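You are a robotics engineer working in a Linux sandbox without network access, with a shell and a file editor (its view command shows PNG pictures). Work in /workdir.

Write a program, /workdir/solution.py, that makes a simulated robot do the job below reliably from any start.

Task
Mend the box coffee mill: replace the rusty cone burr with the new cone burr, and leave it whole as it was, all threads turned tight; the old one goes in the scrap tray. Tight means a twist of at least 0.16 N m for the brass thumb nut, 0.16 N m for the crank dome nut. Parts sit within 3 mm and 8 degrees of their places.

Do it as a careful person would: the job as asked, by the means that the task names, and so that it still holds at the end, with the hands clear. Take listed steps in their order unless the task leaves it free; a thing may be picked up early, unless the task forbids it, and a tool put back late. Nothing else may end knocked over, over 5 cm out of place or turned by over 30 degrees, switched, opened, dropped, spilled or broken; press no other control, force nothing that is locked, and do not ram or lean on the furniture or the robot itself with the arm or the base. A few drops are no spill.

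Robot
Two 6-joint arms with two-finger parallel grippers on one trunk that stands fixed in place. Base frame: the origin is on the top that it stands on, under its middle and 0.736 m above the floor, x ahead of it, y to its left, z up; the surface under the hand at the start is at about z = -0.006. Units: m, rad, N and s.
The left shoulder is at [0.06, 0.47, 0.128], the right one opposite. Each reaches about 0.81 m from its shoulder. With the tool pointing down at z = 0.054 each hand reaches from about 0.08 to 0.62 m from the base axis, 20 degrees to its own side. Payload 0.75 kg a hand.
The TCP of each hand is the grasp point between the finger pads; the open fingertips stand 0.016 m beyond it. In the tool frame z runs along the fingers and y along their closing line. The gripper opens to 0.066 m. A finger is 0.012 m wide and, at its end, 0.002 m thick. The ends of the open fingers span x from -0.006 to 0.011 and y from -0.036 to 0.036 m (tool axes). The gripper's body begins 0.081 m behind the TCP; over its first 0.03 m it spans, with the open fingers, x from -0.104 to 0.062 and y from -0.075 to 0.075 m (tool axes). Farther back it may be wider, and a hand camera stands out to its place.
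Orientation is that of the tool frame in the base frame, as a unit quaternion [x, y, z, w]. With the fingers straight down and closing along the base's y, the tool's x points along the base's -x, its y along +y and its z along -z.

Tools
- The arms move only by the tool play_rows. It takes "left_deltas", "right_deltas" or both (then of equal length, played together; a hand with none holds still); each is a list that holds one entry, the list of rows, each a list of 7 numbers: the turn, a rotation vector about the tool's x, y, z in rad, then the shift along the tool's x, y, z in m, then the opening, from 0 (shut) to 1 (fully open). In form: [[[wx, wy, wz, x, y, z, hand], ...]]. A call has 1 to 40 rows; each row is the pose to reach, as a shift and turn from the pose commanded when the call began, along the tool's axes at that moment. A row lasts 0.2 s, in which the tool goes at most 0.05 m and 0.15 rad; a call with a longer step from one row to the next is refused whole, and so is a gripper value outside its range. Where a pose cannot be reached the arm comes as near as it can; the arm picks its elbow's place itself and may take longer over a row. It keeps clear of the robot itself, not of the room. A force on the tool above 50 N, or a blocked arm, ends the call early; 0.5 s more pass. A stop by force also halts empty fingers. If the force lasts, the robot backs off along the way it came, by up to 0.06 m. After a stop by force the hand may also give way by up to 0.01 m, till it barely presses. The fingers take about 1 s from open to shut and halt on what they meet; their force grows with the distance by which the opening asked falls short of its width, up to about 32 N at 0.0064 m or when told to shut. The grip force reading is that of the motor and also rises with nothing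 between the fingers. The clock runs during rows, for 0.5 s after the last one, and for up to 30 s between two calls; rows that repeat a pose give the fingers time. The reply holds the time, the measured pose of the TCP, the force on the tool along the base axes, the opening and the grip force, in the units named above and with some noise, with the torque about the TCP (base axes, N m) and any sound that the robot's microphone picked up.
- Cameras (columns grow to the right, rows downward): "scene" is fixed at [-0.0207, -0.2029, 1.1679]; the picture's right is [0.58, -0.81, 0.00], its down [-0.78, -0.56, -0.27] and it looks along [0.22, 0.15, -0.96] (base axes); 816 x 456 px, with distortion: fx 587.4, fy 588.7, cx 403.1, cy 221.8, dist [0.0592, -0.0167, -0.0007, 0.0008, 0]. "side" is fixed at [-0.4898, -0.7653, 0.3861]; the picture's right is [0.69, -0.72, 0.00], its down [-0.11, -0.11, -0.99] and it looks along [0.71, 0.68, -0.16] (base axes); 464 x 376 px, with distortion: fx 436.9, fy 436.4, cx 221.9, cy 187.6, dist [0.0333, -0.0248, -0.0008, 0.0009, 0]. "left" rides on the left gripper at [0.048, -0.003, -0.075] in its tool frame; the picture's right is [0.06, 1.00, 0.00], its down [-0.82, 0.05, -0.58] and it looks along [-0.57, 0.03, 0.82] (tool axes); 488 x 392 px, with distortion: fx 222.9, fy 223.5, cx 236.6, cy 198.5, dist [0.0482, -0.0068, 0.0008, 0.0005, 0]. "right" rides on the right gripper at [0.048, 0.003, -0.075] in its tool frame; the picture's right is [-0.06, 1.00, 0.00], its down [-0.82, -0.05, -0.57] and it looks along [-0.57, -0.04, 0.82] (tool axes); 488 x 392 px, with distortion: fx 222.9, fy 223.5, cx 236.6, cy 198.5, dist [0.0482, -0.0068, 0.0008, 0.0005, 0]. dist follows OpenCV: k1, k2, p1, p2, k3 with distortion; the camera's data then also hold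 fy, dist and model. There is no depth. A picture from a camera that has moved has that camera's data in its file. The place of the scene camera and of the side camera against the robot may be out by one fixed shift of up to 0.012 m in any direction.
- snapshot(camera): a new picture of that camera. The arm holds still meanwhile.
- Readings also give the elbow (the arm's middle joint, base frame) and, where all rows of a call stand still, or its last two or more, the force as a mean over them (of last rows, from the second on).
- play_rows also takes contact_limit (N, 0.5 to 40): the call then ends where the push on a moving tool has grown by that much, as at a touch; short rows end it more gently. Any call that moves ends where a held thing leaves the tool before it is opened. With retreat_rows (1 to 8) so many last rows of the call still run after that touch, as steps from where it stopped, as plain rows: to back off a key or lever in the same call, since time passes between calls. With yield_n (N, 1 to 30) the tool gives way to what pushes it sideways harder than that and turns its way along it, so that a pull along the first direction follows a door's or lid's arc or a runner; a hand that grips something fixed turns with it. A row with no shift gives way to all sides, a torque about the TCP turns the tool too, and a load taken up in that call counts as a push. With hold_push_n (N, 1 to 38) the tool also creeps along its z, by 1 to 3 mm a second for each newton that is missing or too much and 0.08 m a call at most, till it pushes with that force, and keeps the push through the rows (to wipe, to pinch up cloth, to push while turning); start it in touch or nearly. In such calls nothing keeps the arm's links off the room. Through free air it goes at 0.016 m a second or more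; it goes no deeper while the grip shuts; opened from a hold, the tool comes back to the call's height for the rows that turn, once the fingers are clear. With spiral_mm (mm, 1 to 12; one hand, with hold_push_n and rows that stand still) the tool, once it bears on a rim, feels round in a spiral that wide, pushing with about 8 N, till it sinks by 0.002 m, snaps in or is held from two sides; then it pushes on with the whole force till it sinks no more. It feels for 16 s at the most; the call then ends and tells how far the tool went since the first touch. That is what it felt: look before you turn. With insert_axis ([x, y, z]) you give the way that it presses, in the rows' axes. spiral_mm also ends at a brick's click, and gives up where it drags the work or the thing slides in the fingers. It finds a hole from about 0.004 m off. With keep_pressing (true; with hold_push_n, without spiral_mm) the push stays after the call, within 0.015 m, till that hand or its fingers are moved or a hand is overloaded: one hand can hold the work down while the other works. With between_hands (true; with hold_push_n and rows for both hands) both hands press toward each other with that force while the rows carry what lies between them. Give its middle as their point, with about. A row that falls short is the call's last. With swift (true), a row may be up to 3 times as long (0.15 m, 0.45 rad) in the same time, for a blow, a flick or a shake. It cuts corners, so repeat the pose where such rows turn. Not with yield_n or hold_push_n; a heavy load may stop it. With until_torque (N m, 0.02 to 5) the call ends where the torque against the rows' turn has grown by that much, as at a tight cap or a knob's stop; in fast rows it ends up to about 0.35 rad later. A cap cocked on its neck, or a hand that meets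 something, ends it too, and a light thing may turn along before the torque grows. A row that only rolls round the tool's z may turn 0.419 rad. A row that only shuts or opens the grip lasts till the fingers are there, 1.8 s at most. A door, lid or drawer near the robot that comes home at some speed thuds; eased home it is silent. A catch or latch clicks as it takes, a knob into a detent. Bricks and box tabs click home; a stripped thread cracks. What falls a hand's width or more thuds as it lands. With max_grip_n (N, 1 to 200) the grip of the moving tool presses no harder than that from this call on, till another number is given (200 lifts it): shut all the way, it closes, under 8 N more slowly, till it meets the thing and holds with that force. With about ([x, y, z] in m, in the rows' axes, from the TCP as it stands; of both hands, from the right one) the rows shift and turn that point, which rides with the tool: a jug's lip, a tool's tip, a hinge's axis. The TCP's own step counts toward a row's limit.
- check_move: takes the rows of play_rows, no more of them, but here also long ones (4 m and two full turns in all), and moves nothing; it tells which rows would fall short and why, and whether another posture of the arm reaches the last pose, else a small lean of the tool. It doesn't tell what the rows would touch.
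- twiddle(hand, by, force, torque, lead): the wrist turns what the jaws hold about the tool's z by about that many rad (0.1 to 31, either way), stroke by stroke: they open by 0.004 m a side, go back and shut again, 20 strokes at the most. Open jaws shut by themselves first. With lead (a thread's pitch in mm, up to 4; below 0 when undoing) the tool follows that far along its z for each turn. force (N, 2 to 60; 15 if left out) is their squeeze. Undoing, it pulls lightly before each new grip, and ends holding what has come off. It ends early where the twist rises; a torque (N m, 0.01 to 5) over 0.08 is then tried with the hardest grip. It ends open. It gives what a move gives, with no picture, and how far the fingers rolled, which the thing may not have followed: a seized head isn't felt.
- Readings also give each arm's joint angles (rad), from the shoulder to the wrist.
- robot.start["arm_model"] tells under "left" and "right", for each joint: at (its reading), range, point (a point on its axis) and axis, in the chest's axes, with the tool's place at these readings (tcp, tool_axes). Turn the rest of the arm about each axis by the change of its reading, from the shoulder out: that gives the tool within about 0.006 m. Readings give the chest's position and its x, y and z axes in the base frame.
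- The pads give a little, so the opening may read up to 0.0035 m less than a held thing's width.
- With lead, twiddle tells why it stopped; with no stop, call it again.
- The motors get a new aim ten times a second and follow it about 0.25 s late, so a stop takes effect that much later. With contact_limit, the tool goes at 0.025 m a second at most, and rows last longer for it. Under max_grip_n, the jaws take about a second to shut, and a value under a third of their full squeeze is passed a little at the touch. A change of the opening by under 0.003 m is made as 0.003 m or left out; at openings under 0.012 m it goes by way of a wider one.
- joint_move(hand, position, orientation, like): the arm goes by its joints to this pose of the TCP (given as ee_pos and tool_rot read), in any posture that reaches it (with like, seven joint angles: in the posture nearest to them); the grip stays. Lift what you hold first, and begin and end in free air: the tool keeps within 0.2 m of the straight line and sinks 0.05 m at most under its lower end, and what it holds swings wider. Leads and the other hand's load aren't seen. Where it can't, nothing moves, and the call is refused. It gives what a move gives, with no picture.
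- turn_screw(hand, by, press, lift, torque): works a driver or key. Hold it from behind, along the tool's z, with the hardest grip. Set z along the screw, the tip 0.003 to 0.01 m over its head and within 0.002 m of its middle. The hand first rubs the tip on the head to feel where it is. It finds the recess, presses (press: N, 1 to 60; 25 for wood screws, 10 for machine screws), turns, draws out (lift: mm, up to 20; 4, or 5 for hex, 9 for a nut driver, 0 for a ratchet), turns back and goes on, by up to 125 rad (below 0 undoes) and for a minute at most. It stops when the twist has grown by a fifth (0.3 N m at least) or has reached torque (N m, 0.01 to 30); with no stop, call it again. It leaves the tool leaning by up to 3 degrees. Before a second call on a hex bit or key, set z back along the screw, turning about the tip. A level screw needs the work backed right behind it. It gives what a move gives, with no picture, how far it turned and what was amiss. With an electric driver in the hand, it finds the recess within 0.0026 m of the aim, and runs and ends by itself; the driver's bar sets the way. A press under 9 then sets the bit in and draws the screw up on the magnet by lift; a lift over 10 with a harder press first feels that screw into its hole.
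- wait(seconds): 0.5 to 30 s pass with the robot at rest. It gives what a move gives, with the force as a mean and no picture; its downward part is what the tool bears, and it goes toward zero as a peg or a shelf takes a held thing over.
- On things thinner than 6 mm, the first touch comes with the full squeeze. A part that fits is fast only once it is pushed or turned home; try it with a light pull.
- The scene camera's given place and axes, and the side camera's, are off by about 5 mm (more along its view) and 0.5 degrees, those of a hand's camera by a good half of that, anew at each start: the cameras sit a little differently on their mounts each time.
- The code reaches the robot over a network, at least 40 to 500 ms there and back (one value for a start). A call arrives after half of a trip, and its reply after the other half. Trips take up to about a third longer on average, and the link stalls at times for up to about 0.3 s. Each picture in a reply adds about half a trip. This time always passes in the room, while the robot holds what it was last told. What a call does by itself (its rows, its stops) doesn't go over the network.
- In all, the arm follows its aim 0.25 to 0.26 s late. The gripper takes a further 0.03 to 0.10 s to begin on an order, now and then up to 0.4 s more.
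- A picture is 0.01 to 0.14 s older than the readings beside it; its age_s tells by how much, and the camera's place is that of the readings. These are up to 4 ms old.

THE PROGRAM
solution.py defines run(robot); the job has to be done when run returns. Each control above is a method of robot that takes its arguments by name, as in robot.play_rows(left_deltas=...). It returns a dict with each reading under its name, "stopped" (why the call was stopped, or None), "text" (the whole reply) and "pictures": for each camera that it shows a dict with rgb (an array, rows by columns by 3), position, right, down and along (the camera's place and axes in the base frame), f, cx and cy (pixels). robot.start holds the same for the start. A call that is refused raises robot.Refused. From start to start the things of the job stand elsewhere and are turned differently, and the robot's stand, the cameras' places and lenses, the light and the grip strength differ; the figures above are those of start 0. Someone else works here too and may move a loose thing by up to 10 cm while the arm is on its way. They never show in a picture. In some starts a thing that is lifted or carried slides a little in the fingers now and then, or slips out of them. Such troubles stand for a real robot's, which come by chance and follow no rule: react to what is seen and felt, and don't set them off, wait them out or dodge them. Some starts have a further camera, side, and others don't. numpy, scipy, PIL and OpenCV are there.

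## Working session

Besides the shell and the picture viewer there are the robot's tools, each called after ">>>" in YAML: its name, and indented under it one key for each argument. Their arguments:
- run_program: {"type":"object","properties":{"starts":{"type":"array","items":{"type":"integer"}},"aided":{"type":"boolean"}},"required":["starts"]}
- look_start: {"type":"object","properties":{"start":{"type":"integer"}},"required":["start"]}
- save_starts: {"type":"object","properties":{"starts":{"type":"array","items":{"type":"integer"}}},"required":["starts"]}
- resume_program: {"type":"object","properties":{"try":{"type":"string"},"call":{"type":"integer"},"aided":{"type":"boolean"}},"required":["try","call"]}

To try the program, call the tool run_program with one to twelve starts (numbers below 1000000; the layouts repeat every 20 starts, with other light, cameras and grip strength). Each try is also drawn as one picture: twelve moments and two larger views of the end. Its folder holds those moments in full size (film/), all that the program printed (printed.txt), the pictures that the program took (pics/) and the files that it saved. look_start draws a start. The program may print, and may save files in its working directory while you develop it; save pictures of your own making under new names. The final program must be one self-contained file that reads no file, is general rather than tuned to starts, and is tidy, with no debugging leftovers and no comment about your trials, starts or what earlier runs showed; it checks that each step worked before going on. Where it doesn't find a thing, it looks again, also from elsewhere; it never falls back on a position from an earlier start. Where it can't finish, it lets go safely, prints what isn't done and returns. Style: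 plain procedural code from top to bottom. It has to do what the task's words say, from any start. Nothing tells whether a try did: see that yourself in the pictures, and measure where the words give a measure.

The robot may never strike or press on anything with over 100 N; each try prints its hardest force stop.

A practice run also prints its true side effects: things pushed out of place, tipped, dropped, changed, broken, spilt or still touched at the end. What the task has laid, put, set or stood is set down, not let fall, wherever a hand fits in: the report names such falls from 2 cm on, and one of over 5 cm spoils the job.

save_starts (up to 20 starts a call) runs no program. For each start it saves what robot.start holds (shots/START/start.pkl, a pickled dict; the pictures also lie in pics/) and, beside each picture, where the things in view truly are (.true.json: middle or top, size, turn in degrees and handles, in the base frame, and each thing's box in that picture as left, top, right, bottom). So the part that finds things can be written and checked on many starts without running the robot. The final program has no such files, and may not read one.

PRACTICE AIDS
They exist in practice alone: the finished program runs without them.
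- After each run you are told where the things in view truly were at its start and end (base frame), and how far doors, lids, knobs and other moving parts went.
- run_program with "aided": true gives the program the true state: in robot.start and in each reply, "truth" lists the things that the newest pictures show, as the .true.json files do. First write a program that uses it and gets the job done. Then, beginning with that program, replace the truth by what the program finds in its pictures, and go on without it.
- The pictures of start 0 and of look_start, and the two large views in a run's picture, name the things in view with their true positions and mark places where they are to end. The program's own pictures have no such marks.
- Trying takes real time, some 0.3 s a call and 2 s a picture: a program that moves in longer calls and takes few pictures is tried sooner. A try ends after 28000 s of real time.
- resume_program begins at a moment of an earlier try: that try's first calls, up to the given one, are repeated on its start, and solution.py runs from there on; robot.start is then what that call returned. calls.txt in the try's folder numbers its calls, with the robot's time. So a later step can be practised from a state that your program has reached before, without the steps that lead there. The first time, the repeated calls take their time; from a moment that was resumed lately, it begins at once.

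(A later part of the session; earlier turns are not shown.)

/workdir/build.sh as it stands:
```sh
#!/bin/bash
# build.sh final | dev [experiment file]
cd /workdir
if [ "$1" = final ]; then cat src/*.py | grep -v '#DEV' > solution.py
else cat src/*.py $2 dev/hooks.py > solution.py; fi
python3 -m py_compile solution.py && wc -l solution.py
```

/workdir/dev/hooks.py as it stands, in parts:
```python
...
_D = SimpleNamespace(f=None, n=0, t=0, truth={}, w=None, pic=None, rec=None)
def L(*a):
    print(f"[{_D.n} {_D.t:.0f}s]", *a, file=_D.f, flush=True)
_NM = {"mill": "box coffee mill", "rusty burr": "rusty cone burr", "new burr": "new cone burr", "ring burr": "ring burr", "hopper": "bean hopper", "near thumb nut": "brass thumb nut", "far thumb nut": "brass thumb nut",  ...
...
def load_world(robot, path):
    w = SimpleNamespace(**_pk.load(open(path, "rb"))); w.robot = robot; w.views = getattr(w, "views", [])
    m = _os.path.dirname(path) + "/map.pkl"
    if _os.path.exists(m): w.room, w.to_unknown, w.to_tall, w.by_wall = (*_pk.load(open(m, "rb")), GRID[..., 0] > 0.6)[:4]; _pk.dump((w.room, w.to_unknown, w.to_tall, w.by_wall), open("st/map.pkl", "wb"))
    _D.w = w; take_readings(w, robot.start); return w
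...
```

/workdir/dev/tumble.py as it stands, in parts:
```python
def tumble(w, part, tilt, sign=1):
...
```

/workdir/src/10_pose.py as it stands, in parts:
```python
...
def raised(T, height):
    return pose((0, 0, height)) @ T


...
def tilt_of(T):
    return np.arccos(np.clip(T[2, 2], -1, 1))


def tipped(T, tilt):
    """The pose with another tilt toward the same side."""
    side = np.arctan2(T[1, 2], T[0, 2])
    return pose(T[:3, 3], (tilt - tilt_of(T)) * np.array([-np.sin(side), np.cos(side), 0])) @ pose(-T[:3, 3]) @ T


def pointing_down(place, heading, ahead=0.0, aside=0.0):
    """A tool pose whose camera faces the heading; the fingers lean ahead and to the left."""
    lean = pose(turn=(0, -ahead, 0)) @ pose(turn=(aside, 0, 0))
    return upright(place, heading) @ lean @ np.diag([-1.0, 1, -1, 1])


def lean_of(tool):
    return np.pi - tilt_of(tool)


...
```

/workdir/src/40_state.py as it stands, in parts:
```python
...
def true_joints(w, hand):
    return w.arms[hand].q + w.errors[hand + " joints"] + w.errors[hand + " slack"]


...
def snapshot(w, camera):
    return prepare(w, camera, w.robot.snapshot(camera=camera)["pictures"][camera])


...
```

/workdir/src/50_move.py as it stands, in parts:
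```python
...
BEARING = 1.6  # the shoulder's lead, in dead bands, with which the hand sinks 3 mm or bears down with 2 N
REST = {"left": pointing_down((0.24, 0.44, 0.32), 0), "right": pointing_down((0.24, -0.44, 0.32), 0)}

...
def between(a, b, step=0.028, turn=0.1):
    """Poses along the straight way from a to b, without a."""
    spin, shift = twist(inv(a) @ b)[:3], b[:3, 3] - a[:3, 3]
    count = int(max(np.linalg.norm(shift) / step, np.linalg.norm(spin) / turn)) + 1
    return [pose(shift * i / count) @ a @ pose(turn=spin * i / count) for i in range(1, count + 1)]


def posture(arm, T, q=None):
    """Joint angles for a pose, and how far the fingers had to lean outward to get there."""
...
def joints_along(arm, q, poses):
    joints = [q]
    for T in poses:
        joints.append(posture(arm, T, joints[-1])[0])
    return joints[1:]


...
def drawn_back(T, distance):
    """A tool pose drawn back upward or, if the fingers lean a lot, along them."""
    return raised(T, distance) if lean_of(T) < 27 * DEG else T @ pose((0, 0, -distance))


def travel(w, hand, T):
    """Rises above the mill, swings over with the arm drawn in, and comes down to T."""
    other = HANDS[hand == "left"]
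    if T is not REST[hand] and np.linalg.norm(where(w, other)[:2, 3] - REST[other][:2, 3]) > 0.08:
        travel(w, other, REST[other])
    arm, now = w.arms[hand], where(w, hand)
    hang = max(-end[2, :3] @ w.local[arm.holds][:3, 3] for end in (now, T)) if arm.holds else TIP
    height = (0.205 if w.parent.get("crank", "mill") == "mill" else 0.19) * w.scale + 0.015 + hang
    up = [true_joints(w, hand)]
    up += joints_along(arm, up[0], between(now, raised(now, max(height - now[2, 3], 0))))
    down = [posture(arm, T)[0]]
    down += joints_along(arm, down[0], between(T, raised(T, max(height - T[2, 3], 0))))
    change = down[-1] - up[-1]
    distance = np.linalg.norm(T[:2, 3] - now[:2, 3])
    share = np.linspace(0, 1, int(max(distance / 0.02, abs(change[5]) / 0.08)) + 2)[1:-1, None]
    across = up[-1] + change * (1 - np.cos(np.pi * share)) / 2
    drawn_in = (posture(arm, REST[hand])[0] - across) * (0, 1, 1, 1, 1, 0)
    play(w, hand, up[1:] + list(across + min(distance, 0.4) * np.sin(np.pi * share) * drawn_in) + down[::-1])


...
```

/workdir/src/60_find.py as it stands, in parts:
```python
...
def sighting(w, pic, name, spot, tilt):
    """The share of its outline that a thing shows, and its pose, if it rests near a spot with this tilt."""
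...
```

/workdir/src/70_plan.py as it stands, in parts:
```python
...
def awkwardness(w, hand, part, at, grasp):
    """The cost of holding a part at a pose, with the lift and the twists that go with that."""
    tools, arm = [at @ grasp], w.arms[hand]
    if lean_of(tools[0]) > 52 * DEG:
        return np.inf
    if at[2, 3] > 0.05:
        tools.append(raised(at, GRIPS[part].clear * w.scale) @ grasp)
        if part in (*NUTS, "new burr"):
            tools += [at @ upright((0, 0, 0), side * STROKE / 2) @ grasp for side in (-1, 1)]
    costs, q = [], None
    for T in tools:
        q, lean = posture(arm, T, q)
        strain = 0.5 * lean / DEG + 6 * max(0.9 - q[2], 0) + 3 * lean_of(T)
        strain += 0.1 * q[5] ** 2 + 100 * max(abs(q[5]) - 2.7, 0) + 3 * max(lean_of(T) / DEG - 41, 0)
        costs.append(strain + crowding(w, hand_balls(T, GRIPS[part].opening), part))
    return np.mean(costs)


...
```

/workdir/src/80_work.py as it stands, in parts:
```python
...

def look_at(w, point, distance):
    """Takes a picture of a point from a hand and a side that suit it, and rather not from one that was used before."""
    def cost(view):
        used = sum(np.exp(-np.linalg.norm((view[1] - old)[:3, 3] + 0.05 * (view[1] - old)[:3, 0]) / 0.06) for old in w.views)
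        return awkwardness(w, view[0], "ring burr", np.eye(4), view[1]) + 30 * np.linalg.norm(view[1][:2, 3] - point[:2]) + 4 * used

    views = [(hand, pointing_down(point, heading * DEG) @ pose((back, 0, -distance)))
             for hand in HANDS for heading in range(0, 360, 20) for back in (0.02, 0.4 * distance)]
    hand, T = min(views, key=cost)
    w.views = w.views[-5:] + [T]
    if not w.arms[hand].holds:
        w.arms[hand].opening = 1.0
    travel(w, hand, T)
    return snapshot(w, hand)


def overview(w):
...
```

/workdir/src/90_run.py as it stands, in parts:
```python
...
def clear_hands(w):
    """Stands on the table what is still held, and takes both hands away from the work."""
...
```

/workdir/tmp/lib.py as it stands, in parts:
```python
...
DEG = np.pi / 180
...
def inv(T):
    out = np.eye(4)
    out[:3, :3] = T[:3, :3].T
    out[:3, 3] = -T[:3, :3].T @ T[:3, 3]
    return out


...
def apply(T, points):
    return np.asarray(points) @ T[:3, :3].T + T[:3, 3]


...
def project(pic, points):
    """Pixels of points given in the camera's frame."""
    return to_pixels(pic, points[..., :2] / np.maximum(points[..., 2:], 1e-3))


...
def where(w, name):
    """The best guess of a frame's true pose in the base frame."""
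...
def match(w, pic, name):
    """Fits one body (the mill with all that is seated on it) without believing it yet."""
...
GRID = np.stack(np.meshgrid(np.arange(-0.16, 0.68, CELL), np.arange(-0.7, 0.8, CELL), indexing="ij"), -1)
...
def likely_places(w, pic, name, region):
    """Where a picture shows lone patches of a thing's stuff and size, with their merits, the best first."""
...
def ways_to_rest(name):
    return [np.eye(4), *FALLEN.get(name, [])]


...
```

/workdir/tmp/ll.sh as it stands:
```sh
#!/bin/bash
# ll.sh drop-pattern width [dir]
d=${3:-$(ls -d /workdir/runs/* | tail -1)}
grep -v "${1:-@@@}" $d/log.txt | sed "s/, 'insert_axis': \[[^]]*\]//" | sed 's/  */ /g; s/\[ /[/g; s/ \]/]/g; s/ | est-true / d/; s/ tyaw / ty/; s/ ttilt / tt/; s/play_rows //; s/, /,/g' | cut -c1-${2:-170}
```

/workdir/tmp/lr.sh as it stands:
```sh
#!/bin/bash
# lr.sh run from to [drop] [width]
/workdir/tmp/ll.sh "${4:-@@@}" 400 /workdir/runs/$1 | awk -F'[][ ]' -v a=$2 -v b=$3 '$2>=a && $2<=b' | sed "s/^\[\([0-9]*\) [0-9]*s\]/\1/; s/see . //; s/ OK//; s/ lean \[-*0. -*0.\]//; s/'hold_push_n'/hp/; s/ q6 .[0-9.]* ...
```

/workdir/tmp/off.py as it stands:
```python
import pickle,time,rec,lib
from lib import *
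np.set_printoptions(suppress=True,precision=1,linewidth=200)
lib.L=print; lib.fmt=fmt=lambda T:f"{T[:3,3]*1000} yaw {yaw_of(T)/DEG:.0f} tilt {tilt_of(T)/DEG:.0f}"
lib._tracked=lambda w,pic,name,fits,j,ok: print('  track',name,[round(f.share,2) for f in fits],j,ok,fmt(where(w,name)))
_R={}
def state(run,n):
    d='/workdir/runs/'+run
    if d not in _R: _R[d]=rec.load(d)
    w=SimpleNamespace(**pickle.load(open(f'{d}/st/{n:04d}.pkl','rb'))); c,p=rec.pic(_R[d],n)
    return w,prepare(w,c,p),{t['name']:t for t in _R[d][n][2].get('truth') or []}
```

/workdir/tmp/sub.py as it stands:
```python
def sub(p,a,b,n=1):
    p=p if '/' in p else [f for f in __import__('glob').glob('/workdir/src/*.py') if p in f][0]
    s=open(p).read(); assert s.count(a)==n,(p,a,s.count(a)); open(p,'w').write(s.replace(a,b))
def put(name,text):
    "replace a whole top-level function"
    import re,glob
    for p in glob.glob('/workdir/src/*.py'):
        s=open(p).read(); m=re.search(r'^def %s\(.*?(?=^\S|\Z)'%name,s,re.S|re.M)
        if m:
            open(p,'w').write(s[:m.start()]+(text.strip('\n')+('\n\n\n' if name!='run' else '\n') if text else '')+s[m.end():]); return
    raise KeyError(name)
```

>>> resume_program:
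  try: "033_start40"
  call: 387
  aided: true

```text
start 40: the program ran to its end; ended at 1336 s after 182 calls; force stops 0; side effects: none; picture: runs/036_start40/film.png
truly, at the start (base frame, m): new cone burr middle [0.144, -0.113, 0.011], turned 177.0 degrees; ring burr middle [0.165, 0.066, 0.107], turned -86.0 degrees; bean hopper middle [0.165, 0.066, 0.127], turned -41.0 degrees; mill crank middle [0.117, 0.063, 0.19], turned -176.0 degrees; brass thumb nut middle [0.105, 0.118, 0.132], turned 177.0 degrees; brass thumb nut middle [0.225, 0.014, 0.132], turned 116.0 degrees; crank dome nut middle [0.165, 0.066, 0.192], turned -86.0 degrees; rusty cone burr middle [0.165, 0.066, 0.112], turned -86.0 degrees; scrap top [0.229, 0.372, -0.002], turned -74.0 degrees; scrap tray middle [0.229, 0.372, 0.008], turned -74.0 degrees; coffee mill leaflet middle [0.426, -0.227, 0.127], turned -87.0 degrees; box coffee mill middle [0.165, 0.066, 0.094], turned -86.0 degrees; box mill drawer middle [0.15, 0.065, 0.025], slid to 0.0 (shut 0.0, open 0.079); burr card middle [0.174, -0.214, -0.004], turned -86.0 degrees
truly, at the end (base frame, m): new cone burr middle [0.141, -0.115, 0.009], turned -42.0 degrees; ring burr middle [0.404, 0.338, 0.006], turned 140.0 degrees; bean hopper middle [0.068, 0.245, 0.029], turned 180.0 degrees; mill crank middle [0.383, 0.491, 0.015], turned -59.0 degrees; brass thumb nut middle [0.372, 0.129, 0.002], turned -32.0 degrees; brass thumb nut middle [0.019, -0.168, 0.007], turned 119.0 degrees; crank dome nut middle [0.373, 0.23, 0.004], turned -174.0 degrees; rusty cone burr middle [0.227, 0.371, 0.015], turned -1.0 degrees; scrap top [0.229, 0.372, -0.002], turned -74.0 degrees; scrap tray middle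 [0.229, 0.372, 0.008], turned -74.0 degrees; coffee mill leaflet middle [0.426, -0.227, 0.127], turned -87.0 degrees; burr card middle [0.174, -0.214, -0.004], turned -86.0 degrees
truly, parts that move: box mill drawer slides from 0 (shut) to 79 (open) mm: 0 at the start, 0 to 0 on the way, 0 at the end
```

```bash
cd /workdir; grep -E "TROUBLE|TUMBLED|plan|Error|File" runs/036_start40/log.txt | cut -c1-210; grep VIEW runs/036_start40/log.txt | awk '{printf "%s ", $1}'
```

```text
[2 850s] plan near thumb nut table left cost 19.8 other 43.6 heading 60 lean 38 (array([0.5, 0.5, 1.7, 0.8, 1.1, 1.1]), np.float64(0.0))
[29 894s] TUMBLED near thumb nut {'name': 'brass thumb nut', 'centre': [0.372, 0.129, 0.002], 'size': [0.026, 0.025, 0.015], 'yaw': -32.0, 'tilt': 180, 'foot_top_z': [-0.006, 0.009]}
[43 948s] plan far thumb nut table right cost 13.9 other 22.5 heading -150 lean 38 (array([ 2.2,  0.2,  2.4, -0.9,  0.9, -0.8]), np.float64(0.0))
[62 986s] TUMBLED far thumb nut {'name': 'brass thumb nut', 'centre': [0.019, -0.168, 0.007], 'size': [0.026, 0.025, 0.015], 'yaw': 119.0, 'tilt': 90, 'foot_top_z': [-0.01, 0.023]}
[77 1041s] plan dome nut table left cost 15.8 other 26.7 heading -60 lean 38 (array([ 0.8,  0.8,  1.3, -0.2,  1.8, -0.3]), np.float64(0.0))
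[78 1047s] TROUBLE the left arm cannot get there
[81 1051s] TUMBLED dome nut {'name': 'crank dome nut', 'centre': [0.373, 0.23, 0.004], 'size': [0.026, 0.025, 0.02], 'yaw': -174.0, 'tilt': 0, 'foot_top_z': [-0.006, 0.014]}
[95 1105s] plan ring burr table left cost 26.0 other inf heading -90 lean 38 (array([ 0.7,  0.5,  1.8, -0.5,  1.4, -0.7]), np.float64(0.0))
[121 1149s] TUMBLED ring burr {'name': 'ring burr', 'centre': [0.404, 0.338, 0.006], 'size': [0.055, 0.055, 0.023], 'yaw': 140.0, 'tilt': 180, 'foot_top_z': [-0.006, 0.017]}
[133 1184s] plan new burr table right cost 23.4 other 25.2 heading 180 lean 38 (array([ 1.7,  0.3,  2. , -0.8,  1.1, -0.9]), np.float64(0.0))
[151 1219s] TUMBLED new burr {'name': 'new cone burr', 'centre': [0.141, -0.115, 0.009], 'size': [0.033, 0.033, 0.033], 'yaw': -42.0, 'tilt': 102, 'foot_top_z': [-0.014, 0.031]}
[167 1287s] plan crank table left cost 335.9 other inf heading 31 lean 38 (array([-0.1,  0.5,  1.6,  0.3,  1.6,  0.4]), np.float64(0.0))
[168 1291s] TROUBLE the left arm cannot get there
[171 1294s] TUMBLED crank {'name': 'mill crank', 'centre': [0.383, 0.491, 0.015], 'size': [0.119, 0.025, 0.041], 'yaw': -59.0, 'tilt': 0, 'foot_top_z': [-0.006, 0.035]}
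[31 [33 [36 [39 [41 [64 [66 [69 [72 [75 [83 [85 [88 [91 [93 [123 [125 [127 [129 [131 [153 [155 [158 [162 [165 [173 [175 [178 [180 [182 
```

```bash
cd /workdir/tmp; grep -B1 TROUBLE ../runs/036_start40/log.txt | cut -c1-250; cat ../src/*.py > lib.py; cat > disc.py <<'E'
from off import *
import re,sys
run=sys.argv[1]; ims=[]
NM={"rusty burr": "rusty cone burr", "new burr": "new cone burr", "ring burr": "ring burr", "hopper": "bean hopper", "near thumb nut": "brass thumb nut", "far thumb nut": "brass thumb nut", "crank": "mill crank", "dome nut": "crank dome nut"}
for l in open(f'/workdir/runs/{run}/log.txt'):
    m=re.match(r'\[(\d+).*VIEW (.*) (\S+)',l)
    if not m: continue
    n,part=int(m[1]),m[2]; w,pic,_=state(run,n)
    import off
    ts=[t for t in off._R['/workdir/runs/'+run][n][2]['truth'] if t['name']==NM[part]]
    if not ts: print(n,part,'unseen'); ims.append(np.zeros((240,240,3),np.uint8)); continue
    t=min(ts,key=lambda t:np.linalg.norm(t['centre'][:2]-where(w,part)[:2,3])); w.parent.pop(part)
    t0=time.time()
    places=likely_places(w,pic,part,np.linalg.norm(GRID-t['centre'][:2],axis=2)<0.07)
    spot=places[0][1] if places else np.array(t['centre'][:2])
    out=[sighting(w,pic,part,spot,tilt) for tilt,_ in ways_to_rest(part)]
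    print(n,part,m[3],'true',t['tilt'],'place',f"{places[0][0]:.2f}" if places else None,(spot-t['centre'][:2])*1000,[f"{s:.2f}" for s,_ in out],f"{time.time()-t0:.1f}s")
    u,v=project(pic,apply(inv(where(w,pic['camera'])),t['centre'])); r=60 if part in('crank','ring burr') else 40
    ims.append(cv2.resize(cv2.getRectSubPix(pic['rgb'][...,::-1].copy(),(2*r,2*r),(u,v)),(240,240),interpolation=cv2.INTER_CUBIC))
cv2.imwrite('v.png',np.hstack([np.vstack(ims[i:i+5]) for i in range(0,len(ims),5)]))
E
OMP_NUM_THREADS=1 python3 disc.py 036_start40
```

```text
[78 1047s]   . play_rows l 23 [ -20.1   31.6   59.2 -145.4 -295.1  235.4]  p [387.9 195.2 255.7] F [-11.3, 12.3, -7.6] Tz -0.09 w 0.036 q6 -0.302 !{'left hand out of reach, approached as far as the arm can': 'row 16 (row 16: joint 5 at its end (1 is 
[78 1047s] TROUBLE the left arm cannot get there
--
[168 1291s]   . play_rows l 17 [   6.9   38.4  -26.8 -203.4   15.6  242.4]  p [430.5 475.5 246.2] F [-13.0, -1.2, -6.3] Tz 0.06 w 0.034 q6 0.517 !{'left hand out of reach, approached as far as the arm can': 'row 11 (row 11: joint 5 at its end (1 is a
[168 1291s] TROUBLE the left arm cannot get there
31 near thumb nut 0.14 true 180 place 0.69 [-2. -1.] ['0.71', '0.61', '0.69'] 0.7s
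33 near thumb nut 0.14 true 180 place 0.63 [ 2. -1.] ['0.47', '0.61', '0.64'] 0.7s
36 near thumb nut 0.14 true 180 place 0.68 [-2. -3.] ['0.77', '0.58', '0.74'] 0.7s
39 near thumb nut 0.08 true 180 place 0.64 [2. 1.] ['0.49', '0.57', '0.64'] 0.8s
41 near thumb nut 0.08 true 180 place 0.71 [-4. -1.] ['0.79', '0.54', '0.71'] 0.8s
64 far thumb nut 0.14 true 90 place 0.61 [1. 0.] ['0.31', '0.66', '0.47'] 0.7s
66 far thumb nut 0.14 true 90 place 0.54 [ 1. -2.] ['0.37', '0.66', '0.58'] 0.7s
69 far thumb nut 0.14 true 90 place 0.57 [1. 0.] ['0.29', '0.61', '0.42'] 0.7s
72 far thumb nut 0.08 true 90 place 0.56 [-1. -2.] ['0.35', '0.59', '0.41'] 0.8s
75 far thumb nut 0.08 true 90 place 0.72 [1. 0.] ['0.47', '0.67', '0.49'] 0.7s
83 dome nut 0.14 true 0 place 0.96 [ 1. -2.] ['0.65', '0.49'] 0.5s
85 dome nut 0.14 true 0 place 0.96 [1. 0.] ['0.53', '0.50'] 0.5s
88 dome nut 0.14 true 0 place 0.87 [-3. -2.] ['0.64', '0.53'] 0.5s
91 dome nut 0.08 true 0 place 0.97 [ 3. -2.] ['0.49', '0.46'] 0.6s
93 dome nut 0.08 true 0 place 0.83 [3. 0.] ['0.51', '0.46'] 0.6s
123 ring burr 0.14 true 180 place 0.17 [18. 22.] ['0.26', '0.28', '0.26'] 0.8s
125 ring burr 0.14 true 180 place None [0. 0.] ['0.55', '0.41', '0.61'] 0.7s
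127 ring burr 0.14 true 180 place 0.19 [20. 14.] ['0.29', '0.37', '0.28'] 0.8s
129 ring burr 0.08 true 180 place None [0. 0.] ['0.56', '0.35', '0.52'] 1.0s
131 ring burr 0.08 true 180 place None [0. 0.] ['0.56', '0.39', '0.51'] 0.9s
153 new burr 0.14 true 102 place 0.74 [1. 1.] ['0.31', '0.47', '0.41'] 0.6s
155 new burr 0.14 true 102 place 0.63 [-1. -9.] ['0.35', '0.47', '0.30'] 0.6s
158 new burr 0.14 true 102 place 0.67 [-7. -9.] ['0.44', '0.43', '0.32'] 0.6s
162 new burr 0.08 true 102 place 0.50 [  1. -13.] ['0.32', '0.54', '0.37'] 0.7s
165 new burr 0.08 true 102 place 0.73 [-1.  5.] ['0.32', '0.56', '0.29'] 0.8s
173 crank 0.14 true 0 place 0.77 [ 21. -43.] ['0.65', '0.26', '0.26'] 3.6s
175 crank 0.14 true 0 place 0.75 [ 21. -41.] ['0.76', '0.24', '0.22'] 4.0s
178 crank 0.14 true 0 place 0.76 [ 21. -43.] ['0.57', '0.28', '0.27'] 3.8s
180 crank 0.08 true 0 place 0.78 [ 23. -43.] ['0.67', '0.22', '0.20'] 4.2s
182 crank 0.08 true 0 place 0.51 [ 17. -37.] ['0.67', '0.23', '0.33'] 4.6s
```

View /workdir/tmp/v.png

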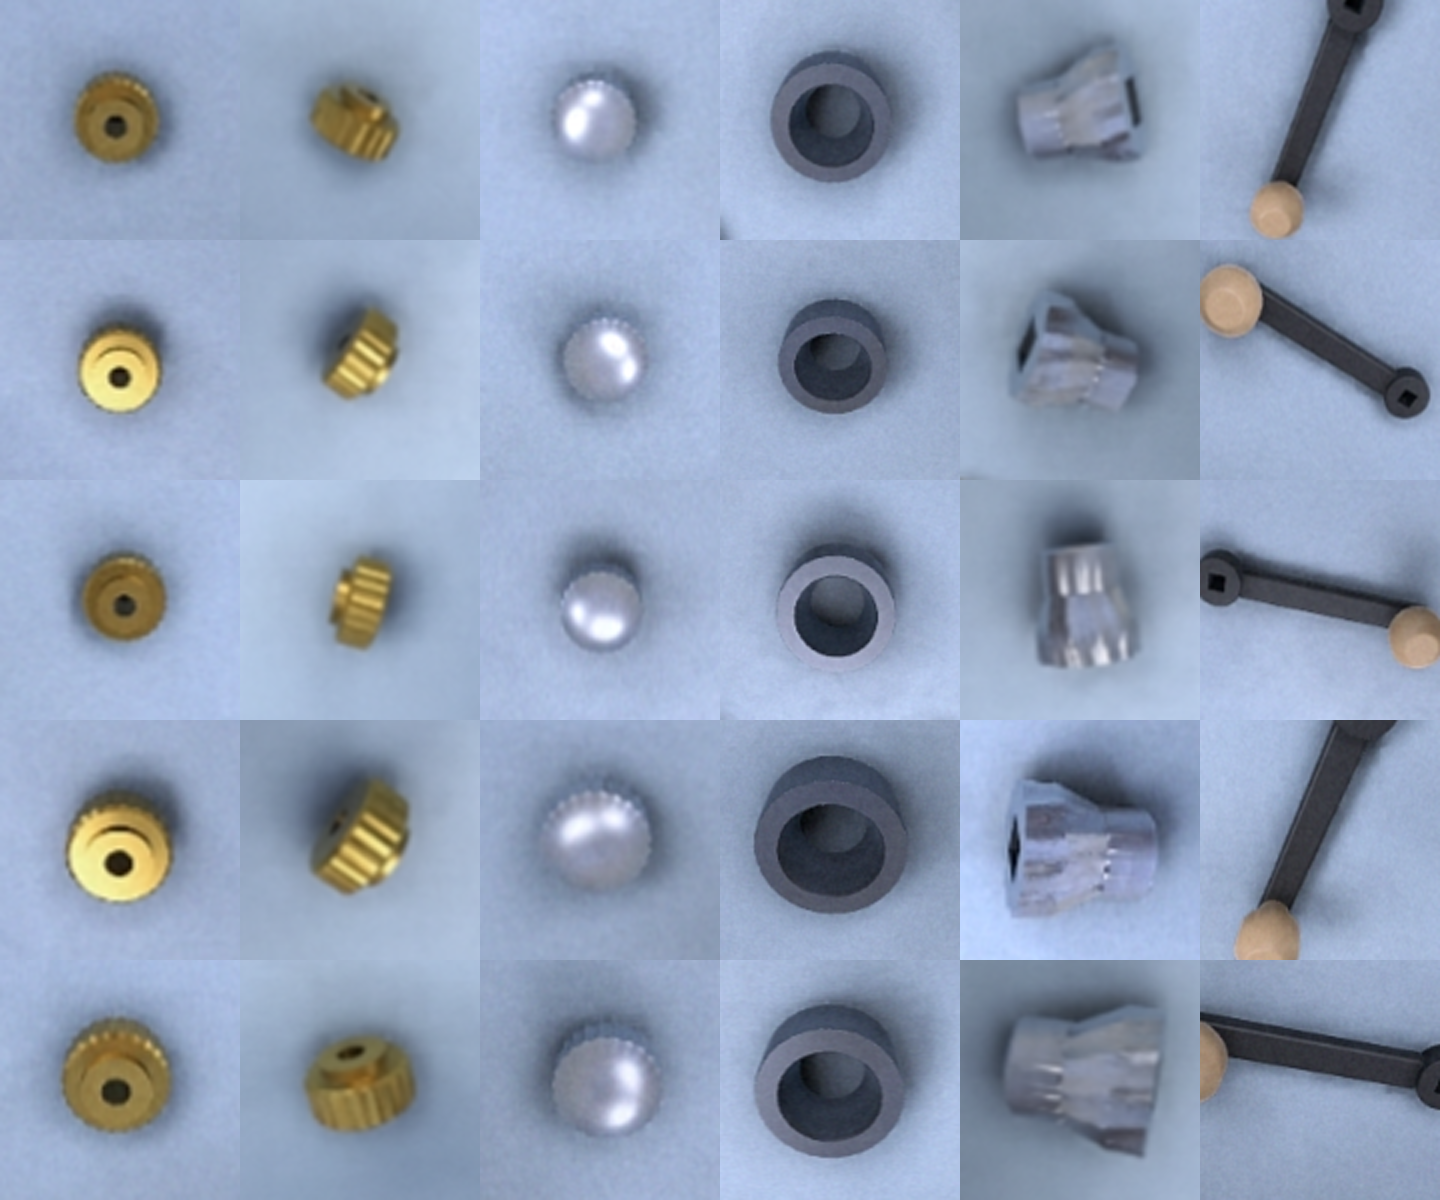

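```bash
cd /workdir/tmp; cat > ed.py <<'E'
from sub import *
sub('50_','''    up = [true_joints(w, hand)]
    up += joints_along(arm, up[0], between(now, raised(now, max(height - now[2, 3], 0))))
    down = [posture(arm, T)[0]]
    down += joints_along(arm, down[0], between(T, raised(T, max(height - T[2, 3], 0))))
''','''    up, down = way_up(arm, true_joints(w, hand), now, height), way_up(arm, posture(arm, T)[0], T, height)
''')
sub('50_','''def travel(''','''def way_up(arm, q, T, height):
    """Joint angles from a pose straight up to a height; fingers that lean a lot are straightened on the way."""
    top = raised(tipped(T, max(tilt_of(T), 155 * DEG)), max(height - T[2, 3], 0))
    return [q] + joints_along(arm, q, between(T, top))


def travel(''')
sub('70_','''    costs, q = [], None
''','''    elif lean_of(tools[0]) > ASLANT:
        tools.append(drawn_back(tools[0], 0.08))
        tools.append(raised(tipped(tools[1], np.pi - ASLANT), 0.16))
    costs, q = [], None
''')
sub('50_','lean_of(T) < 27 * DEG','lean_of(T) < ASLANT')
sub('50_','max(tilt_of(T), 155 * DEG)','max(tilt_of(T), np.pi - ASLANT)')
sub('50_','REST = {','ASLANT = 27 * DEG  # fingers that lean more than this lean a lot\nREST = {')
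sub('80_','def look_at(w, point, distance):','def look_at(w, point, distance, lean=0.0):')
sub('80_','pointing_down(point, heading * DEG) @','pointing_down(point, heading * DEG, lean) @')
E
python3 ed.py; cd ..; cat dev/tumble.py > dev/e19.py; cat >> dev/e19.py <<'E'
def views(w, part, p):
    for d, l in ((0.06, 30), (0.06, 30), (0.06, 30), (0.04, 35), (0.04, 35)):
        try: look_at(w, np.array([*p[:2], 0.012]), d, l * DEG)
        except Trouble as t: L("TROUBLE", t); snapshot(w, "left")
        L("VIEW", part, d)
def run(robot):
    w = load_world(robot, "/workdir/runs/033_start40/st/0387.pkl")
    for part, tilt in [("far thumb nut", 140), ("near thumb nut", 92), ("dome nut", 140), ("ring burr", 140), ("new burr", 140), ("crank", 90)]:
        if tilt > 100: views(w, part, where(w, part)[:3, 3])
        try: tumble(w, part, tilt, -1)
        except Trouble as t: L("TROUBLE", t); clear_hands(w)
        overview(w)
        t = min(_D.truth[_NM[part]], key=lambda t: np.linalg.norm(t["centre"][:2] - where(w, part)[:2, 3]))
        L("TUMBLED", part, t)
        views(w, part, t["centre"])
E
./build.sh dev dev/e19.py
```

```text
1887 solution.py
```

>>> resume_program:
  try: "033_start40"
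  call: 387
  aided: true

```text
start 40: the program ran to its end; ended at 1642 s after 273 calls; force stops 1, the hardest at 50 N; side effects: none; picture: runs/037_start40/film.png
truly, at the start (base frame, m): new cone burr middle [0.144, -0.113, 0.011], turned 177.0 degrees; ring burr middle [0.165, 0.066, 0.107], turned -86.0 degrees; bean hopper middle [0.165, 0.066, 0.127], turned -41.0 degrees; mill crank middle [0.117, 0.063, 0.19], turned -176.0 degrees; brass thumb nut middle [0.105, 0.118, 0.132], turned 177.0 degrees; brass thumb nut middle [0.225, 0.014, 0.132], turned 116.0 degrees; crank dome nut middle [0.165, 0.066, 0.192], turned -86.0 degrees; rusty cone burr middle [0.165, 0.066, 0.112], turned -86.0 degrees; scrap top [0.229, 0.372, -0.002], turned -74.0 degrees; scrap tray middle [0.229, 0.372, 0.008], turned -74.0 degrees; coffee mill leaflet middle [0.426, -0.227, 0.127], turned -87.0 degrees; box coffee mill middle [0.165, 0.066, 0.094], turned -86.0 degrees; box mill drawer middle [0.15, 0.065, 0.025], slid to 0.0 (shut 0.0, open 0.079); burr card middle [0.174, -0.214, -0.004], turned -86.0 degrees
truly, at the end (base frame, m): 
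truly, parts that move: box mill drawer slides from 0 (shut) to 79 (open) mm: 0 at the start, 0 to 0 on the way, 0 at the end
```

```bash
cd /workdir; grep -E "TROUBLE|TUMBLED|Error|File" runs/037_start40/log.txt | cut -c1-210; cd tmp; cat ../src/*.py > lib.py; OMP_NUM_THREADS=1 python3 disc.py 037_start40
```

```text
[44 956s] TUMBLED far thumb nut {'name': 'brass thumb nut', 'centre': [0.015, -0.166, 0.005], 'size': [0.026, 0.025, 0.015], 'yaw': 42.0, 'tilt': 173, 'foot_top_z': [-0.004, 0.014]}
[76 1049s] TUMBLED near thumb nut {'name': 'brass thumb nut', 'centre': [0.372, 0.131, 0.002], 'size': [0.026, 0.025, 0.015], 'yaw': -27.0, 'tilt': 0, 'foot_top_z': [-0.006, 0.009]}
[126 1182s] TUMBLED dome nut {'name': 'crank dome nut', 'centre': [0.373, 0.23, 0.004], 'size': [0.026, 0.025, 0.02], 'yaw': -174.0, 'tilt': 0, 'foot_top_z': [-0.006, 0.014]}
[167 1322s] TROUBLE the ring burr has slipped out of the fingers
[171 1330s] TUMBLED ring burr {'name': 'ring burr', 'centre': [0.403, 0.341, 0.006], 'size': [0.055, 0.055, 0.023], 'yaw': -150.0, 'tilt': 0, 'foot_top_z': [-0.006, 0.017]}
[228 1502s] TUMBLED new burr {'name': 'new cone burr', 'centre': [0.144, -0.113, 0.011], 'size': [0.033, 0.033, 0.033], 'yaw': 177.0, 'tilt': 0, 'foot_top_z': [-0.006, 0.027]}
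[238 1547s] TROUBLE stopped in row 37 (left hand): the force on the tool passed its limit at 50 N (the readings are from after the stop); the commanded pose is now the measured one
[257 1581s] TROUBLE stopped in row 3 (left hand): the arm was blocked (forearm on something outside); the commanded pose is now the measured one
[261 1591s] TUMBLED crank {'name': 'mill crank', 'centre': [0.382, 0.493, 0.015], 'size': [0.119, 0.025, 0.041], 'yaw': -60.0, 'tilt': 0, 'foot_top_z': [-0.006, 0.035]}
2 far thumb nut 0.06 true 0 place 0.76 [-5. -2.] ['0.64', '0.47', '0.64'] 0.9s
4 far thumb nut 0.06 true 0 place 0.76 [-3. -6.] ['0.65', '0.48', '0.66'] 0.9s
7 far thumb nut 0.06 true 0 place 0.76 [ 5. -2.] ['0.66', '0.54', '0.69'] 0.8s
10 far thumb nut 0.04 true 0 place 0.76 [-5.  0.] ['0.58', '0.35', '0.51'] 1.0s
12 far thumb nut 0.04 true 0 place 0.76 [-5. -4.] ['0.54', '0.37', '0.53'] 1.1s
46 far thumb nut unseen
48 far thumb nut unseen
51 far thumb nut unseen
53 far thumb nut unseen
56 far thumb nut unseen
78 near thumb nut unseen
80 near thumb nut unseen
82 near thumb nut unseen
84 near thumb nut unseen
86 near thumb nut unseen
88 dome nut unseen
90 dome nut unseen
92 dome nut unseen
95 dome nut unseen
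98 dome nut unseen
128 dome nut unseen
130 dome nut unseen
133 dome nut unseen
135 dome nut unseen
138 dome nut unseen
141 ring burr unseen
144 ring burr unseen
147 ring burr unseen
150 ring burr unseen
153 ring burr unseen
173 ring burr unseen
175 ring burr unseen
178 ring burr unseen
180 ring burr unseen
183 ring burr unseen
186 new burr unseen
188 new burr unseen
191 new burr unseen
194 new burr unseen
197 new burr unseen
230 new burr unseen
232 new burr unseen
234 new burr unseen
236 new burr unseen
239 new burr unseen
263 crank unseen
266 crank unseen
268 crank unseen
270 crank unseen
273 crank unseen
```

View /workdir/tmp/v.png

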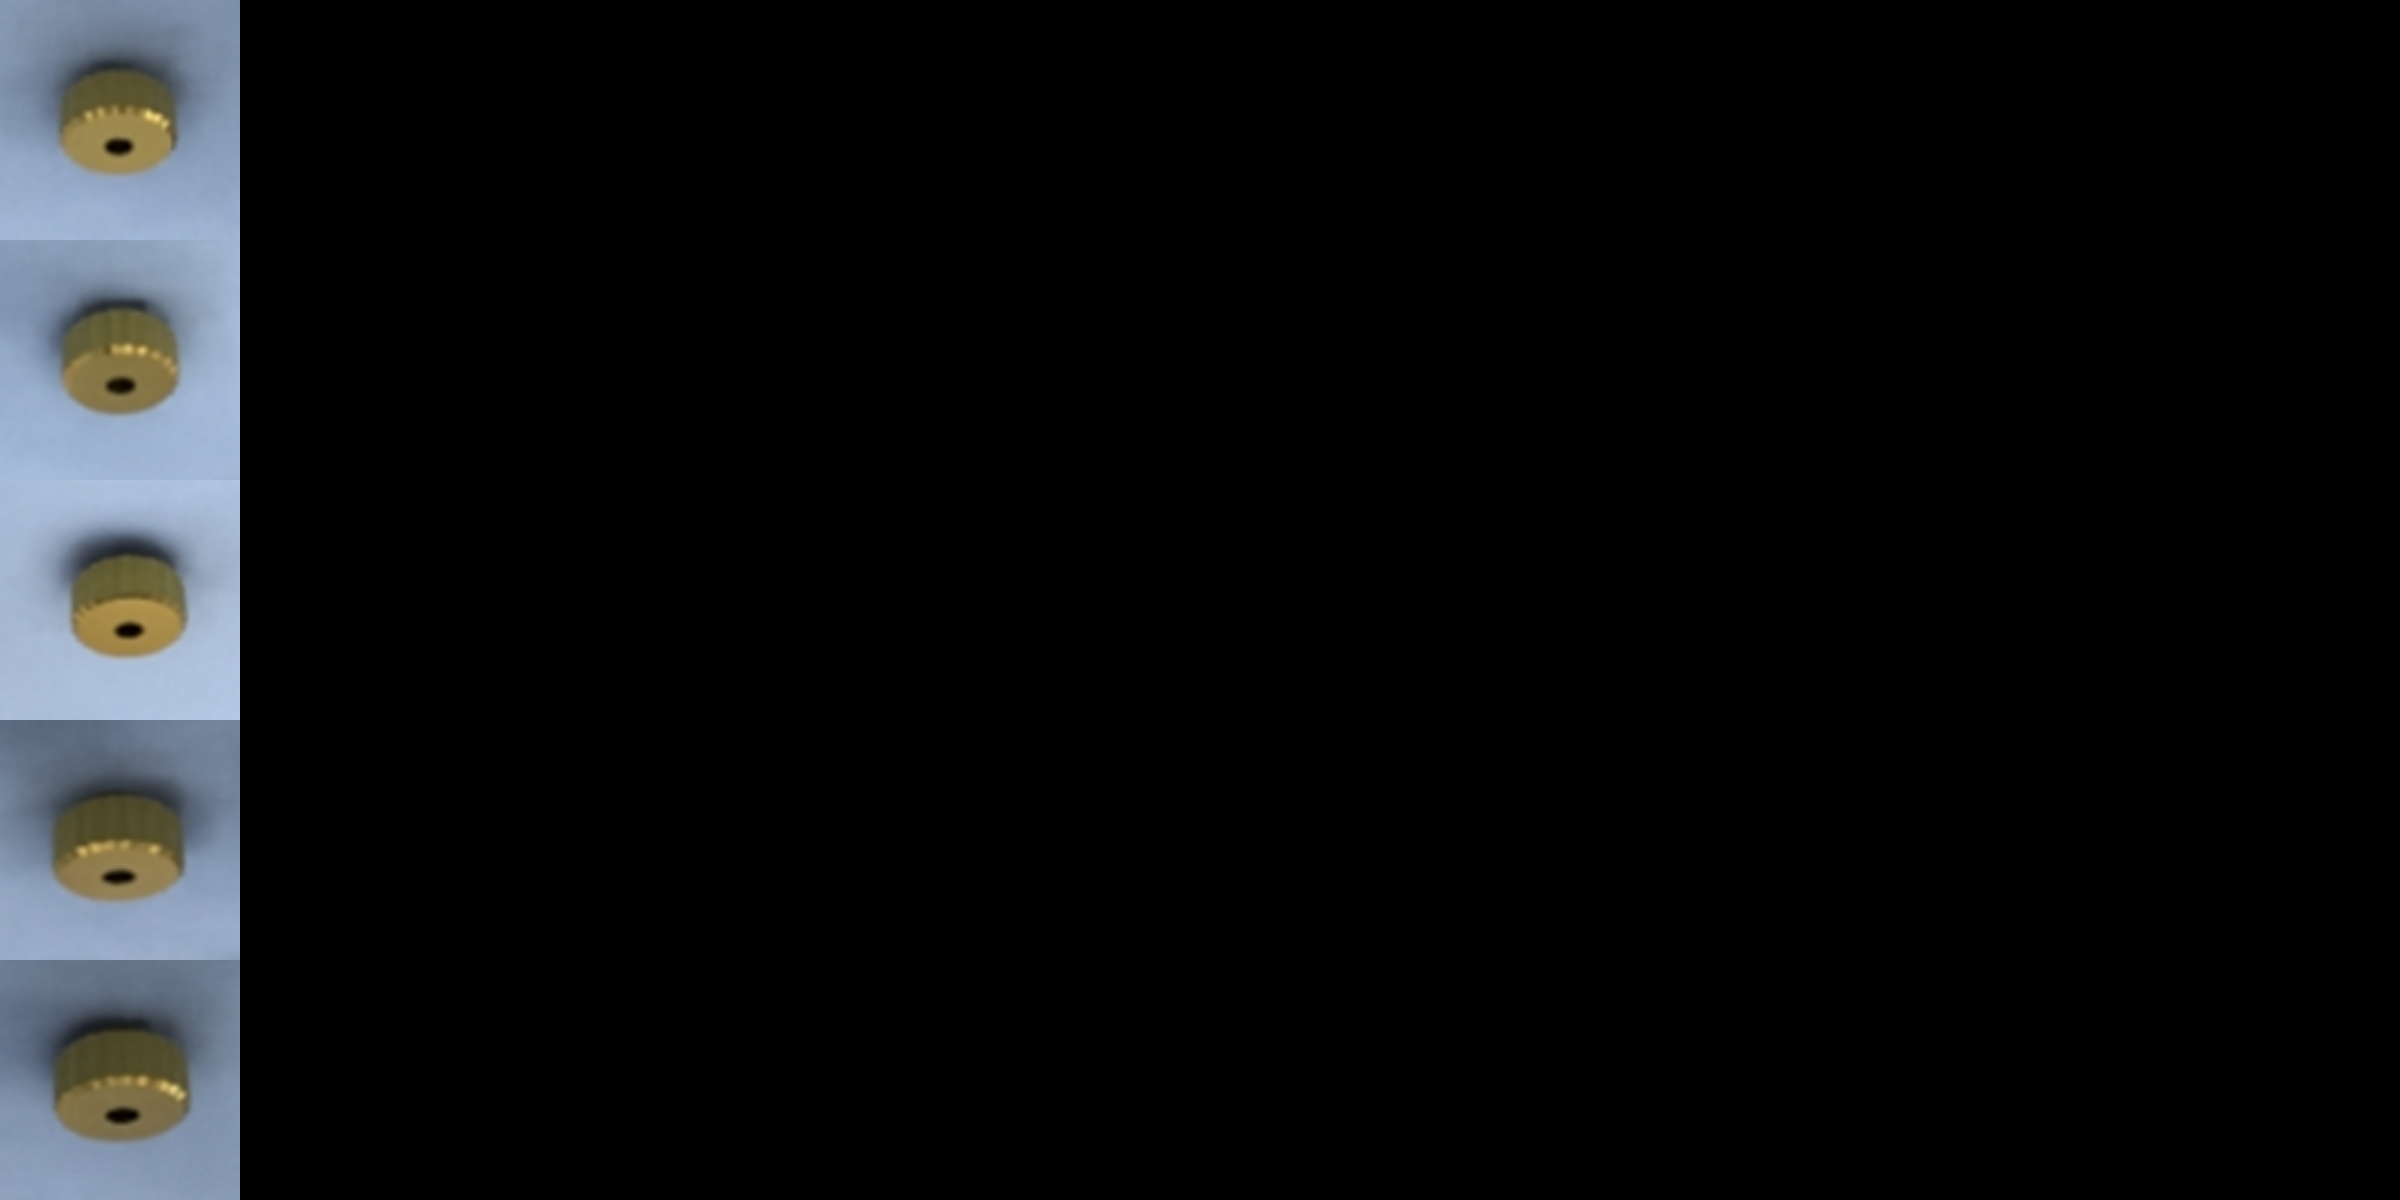

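```bash
cd /workdir; python3 -c "
import cv2,glob,numpy as np
f=lambda n: cv2.resize(cv2.imread(glob.glob(f'runs/037_start40/ov/{n:04d}_*')[0]),(400,320),interpolation=cv2.INTER_AREA)
N=[44,46,78,128,173,230,239,263]
cv2.imwrite('tmp/v.png',np.vstack([np.hstack([f(n) for n in N[i:i+4]]) for i in (0,4)]))"; tmp/lr.sh 037_start40 236 258 "" 170 | grep -v "^.* \. . [12] "; grep plan runs/037_start40/log.txt | cut -c1-150
```

```text
236 VIEW new burr 0.04
237 . r 27 [7.6 33. 19.7 -191.9 -337.8 -233.7] p [240.1 -441.4 322.] F [0.1,1.2,-4.9] Tz -0.05 w 0.066 
238 . l 37 [43.2 -13.3 134.6 106.8 -549. 280.8] p [166.6 -91.7 60.1] F [-3.3,6.8,-1.5] Tz 0.19 w 0.0655 !{ row 37: the force on the tool passed its limit at 50 N (the rea
238 TROUBLE stopped in row 37: the force on the tool passed its limit at 50 N (the readings are from after the stop); the commanded pose is now the measured one
239 VIEW new burr 0.04
240 . l 37 [-40.5 19.6 -137.6 214.5 -363.6 -433.8] p [250.8 448.1 322.] F [5.7,-1.3,5.7] Tz -0.05 w 0.0655 
241 plan crank table left cost 33.6 other inf heading -149 lean 38 (array([0.4,-0. ,2.5,-1.2,0.5,-1.2]),np.float64(0.0))
242 . l 39 [-49.9 8.4 146.3 -103.8 -54.3 222.3] p [361.1 413.5 100.8] F [0.8,-0.7,4.3] Tz 0.22 w 0.0335 
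243 crank 0.65 chi 1.9 [354.3 534.1 -2.5] yaw -59.7 d[-3.5 -0.4 3.1] ty-60.0 tt0
245 crank 0.70 chi 1.5 [354.7 534.8 -2.8] yaw -59.4 d[-2.8 0.4 2.8] ty-60.0 tt0
247 . l 3 [-0.2 -0.4 -0.1 -0.7 -0.4 15.5] p [400.4 434.1 34.5] F [-5.4,1.1,2.5] Tz 0.22 w 0.0335 
248 crank 0.52 chi 1.2 [355. 535.1 -2.9] yaw -59.2 d[-2.3 0.9 2.7] ty-60.0 tt0
250 >> take_hold left crank
252 crank 0.53 chi 0.6 [354.8 535.2 -3.2] yaw -59.1 lean [-0.4 0.4] d[-2.6 1.1 2.8] ty-60.0 tt0
254 . l 16 [5.1 -90.2 -2.2 0.3 -21.5 25.3] p [410.1 462.5 44.2] F [-10.6,-1.0,1.3] Tz 0.03 w 0.024 
255 . l 4 [0.6 -0.6 0.1 25.4 2.4 28.7] p [409.5 461.3 10.7] F [2.3,0.3,2.0] Tz -0.01 w 0.024 
257 . l 3 [-1.3 1.3 -0.9 -49.7 -4.8 -77.7] p [415.3 464.4 41.1] F [-3.5,-1.3,0.4] Tz 0.01 w 0.034 !{ row 3: the arm was blocked (forearm on something outside); the comman
257 TROUBLE stopped in row 3: the arm was blocked (forearm on something outside); the commanded pose is now the measured one
257 >> clear_hands
258 . l 40 [-71. 14.6 -135.6 -310.2 -89.2 -47.5] p [247.1 446.9 322.] F [5.7,-0.9,5.9] Tz -0.02 w 0.034 !{'hardest press of base,trunk or arm so far': '36 N'}
[15 902s] plan far thumb nut table right cost 13.4 other 22.9 heading -150 lean 38 (array([ 2.2,  0.2,  2.4, -0.9,  0.9, -0.8]), np.float64(0.0))
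[59 1020s] plan near thumb nut table left cost 17.7 other 32.2 heading 75 lean 38 (array([0.6, 0.4, 1.9, 0.9, 0.8, 1.2]), np.float64(0.0))
[100 1137s] plan dome nut table left cost 16.0 other 34.0 heading -105 lean 38 (array([ 0.9,  0.6,  1.6, -0.5,  1.4, -0.7]), np.float64(0.0))
[155 1305s] plan ring burr table left cost 24.3 other inf heading 105 lean 38 (array([0. , 0.2, 2.3, 1. , 0.8, 1. ]), np.float64(0.0))
[200 1450s] plan new burr table right cost 16.5 other 25.8 heading -165 lean 38 (array([ 1.7,  0.2,  2.2, -0.9,  0.9, -1. ]), np.float64(0.0))
[241 1555s] plan crank table left cost 33.6 other inf heading -149 lean 38 (array([ 0.4, -0. ,  2.5, -1.2,  0.5, -1.2]), np.float64(0.0))
```

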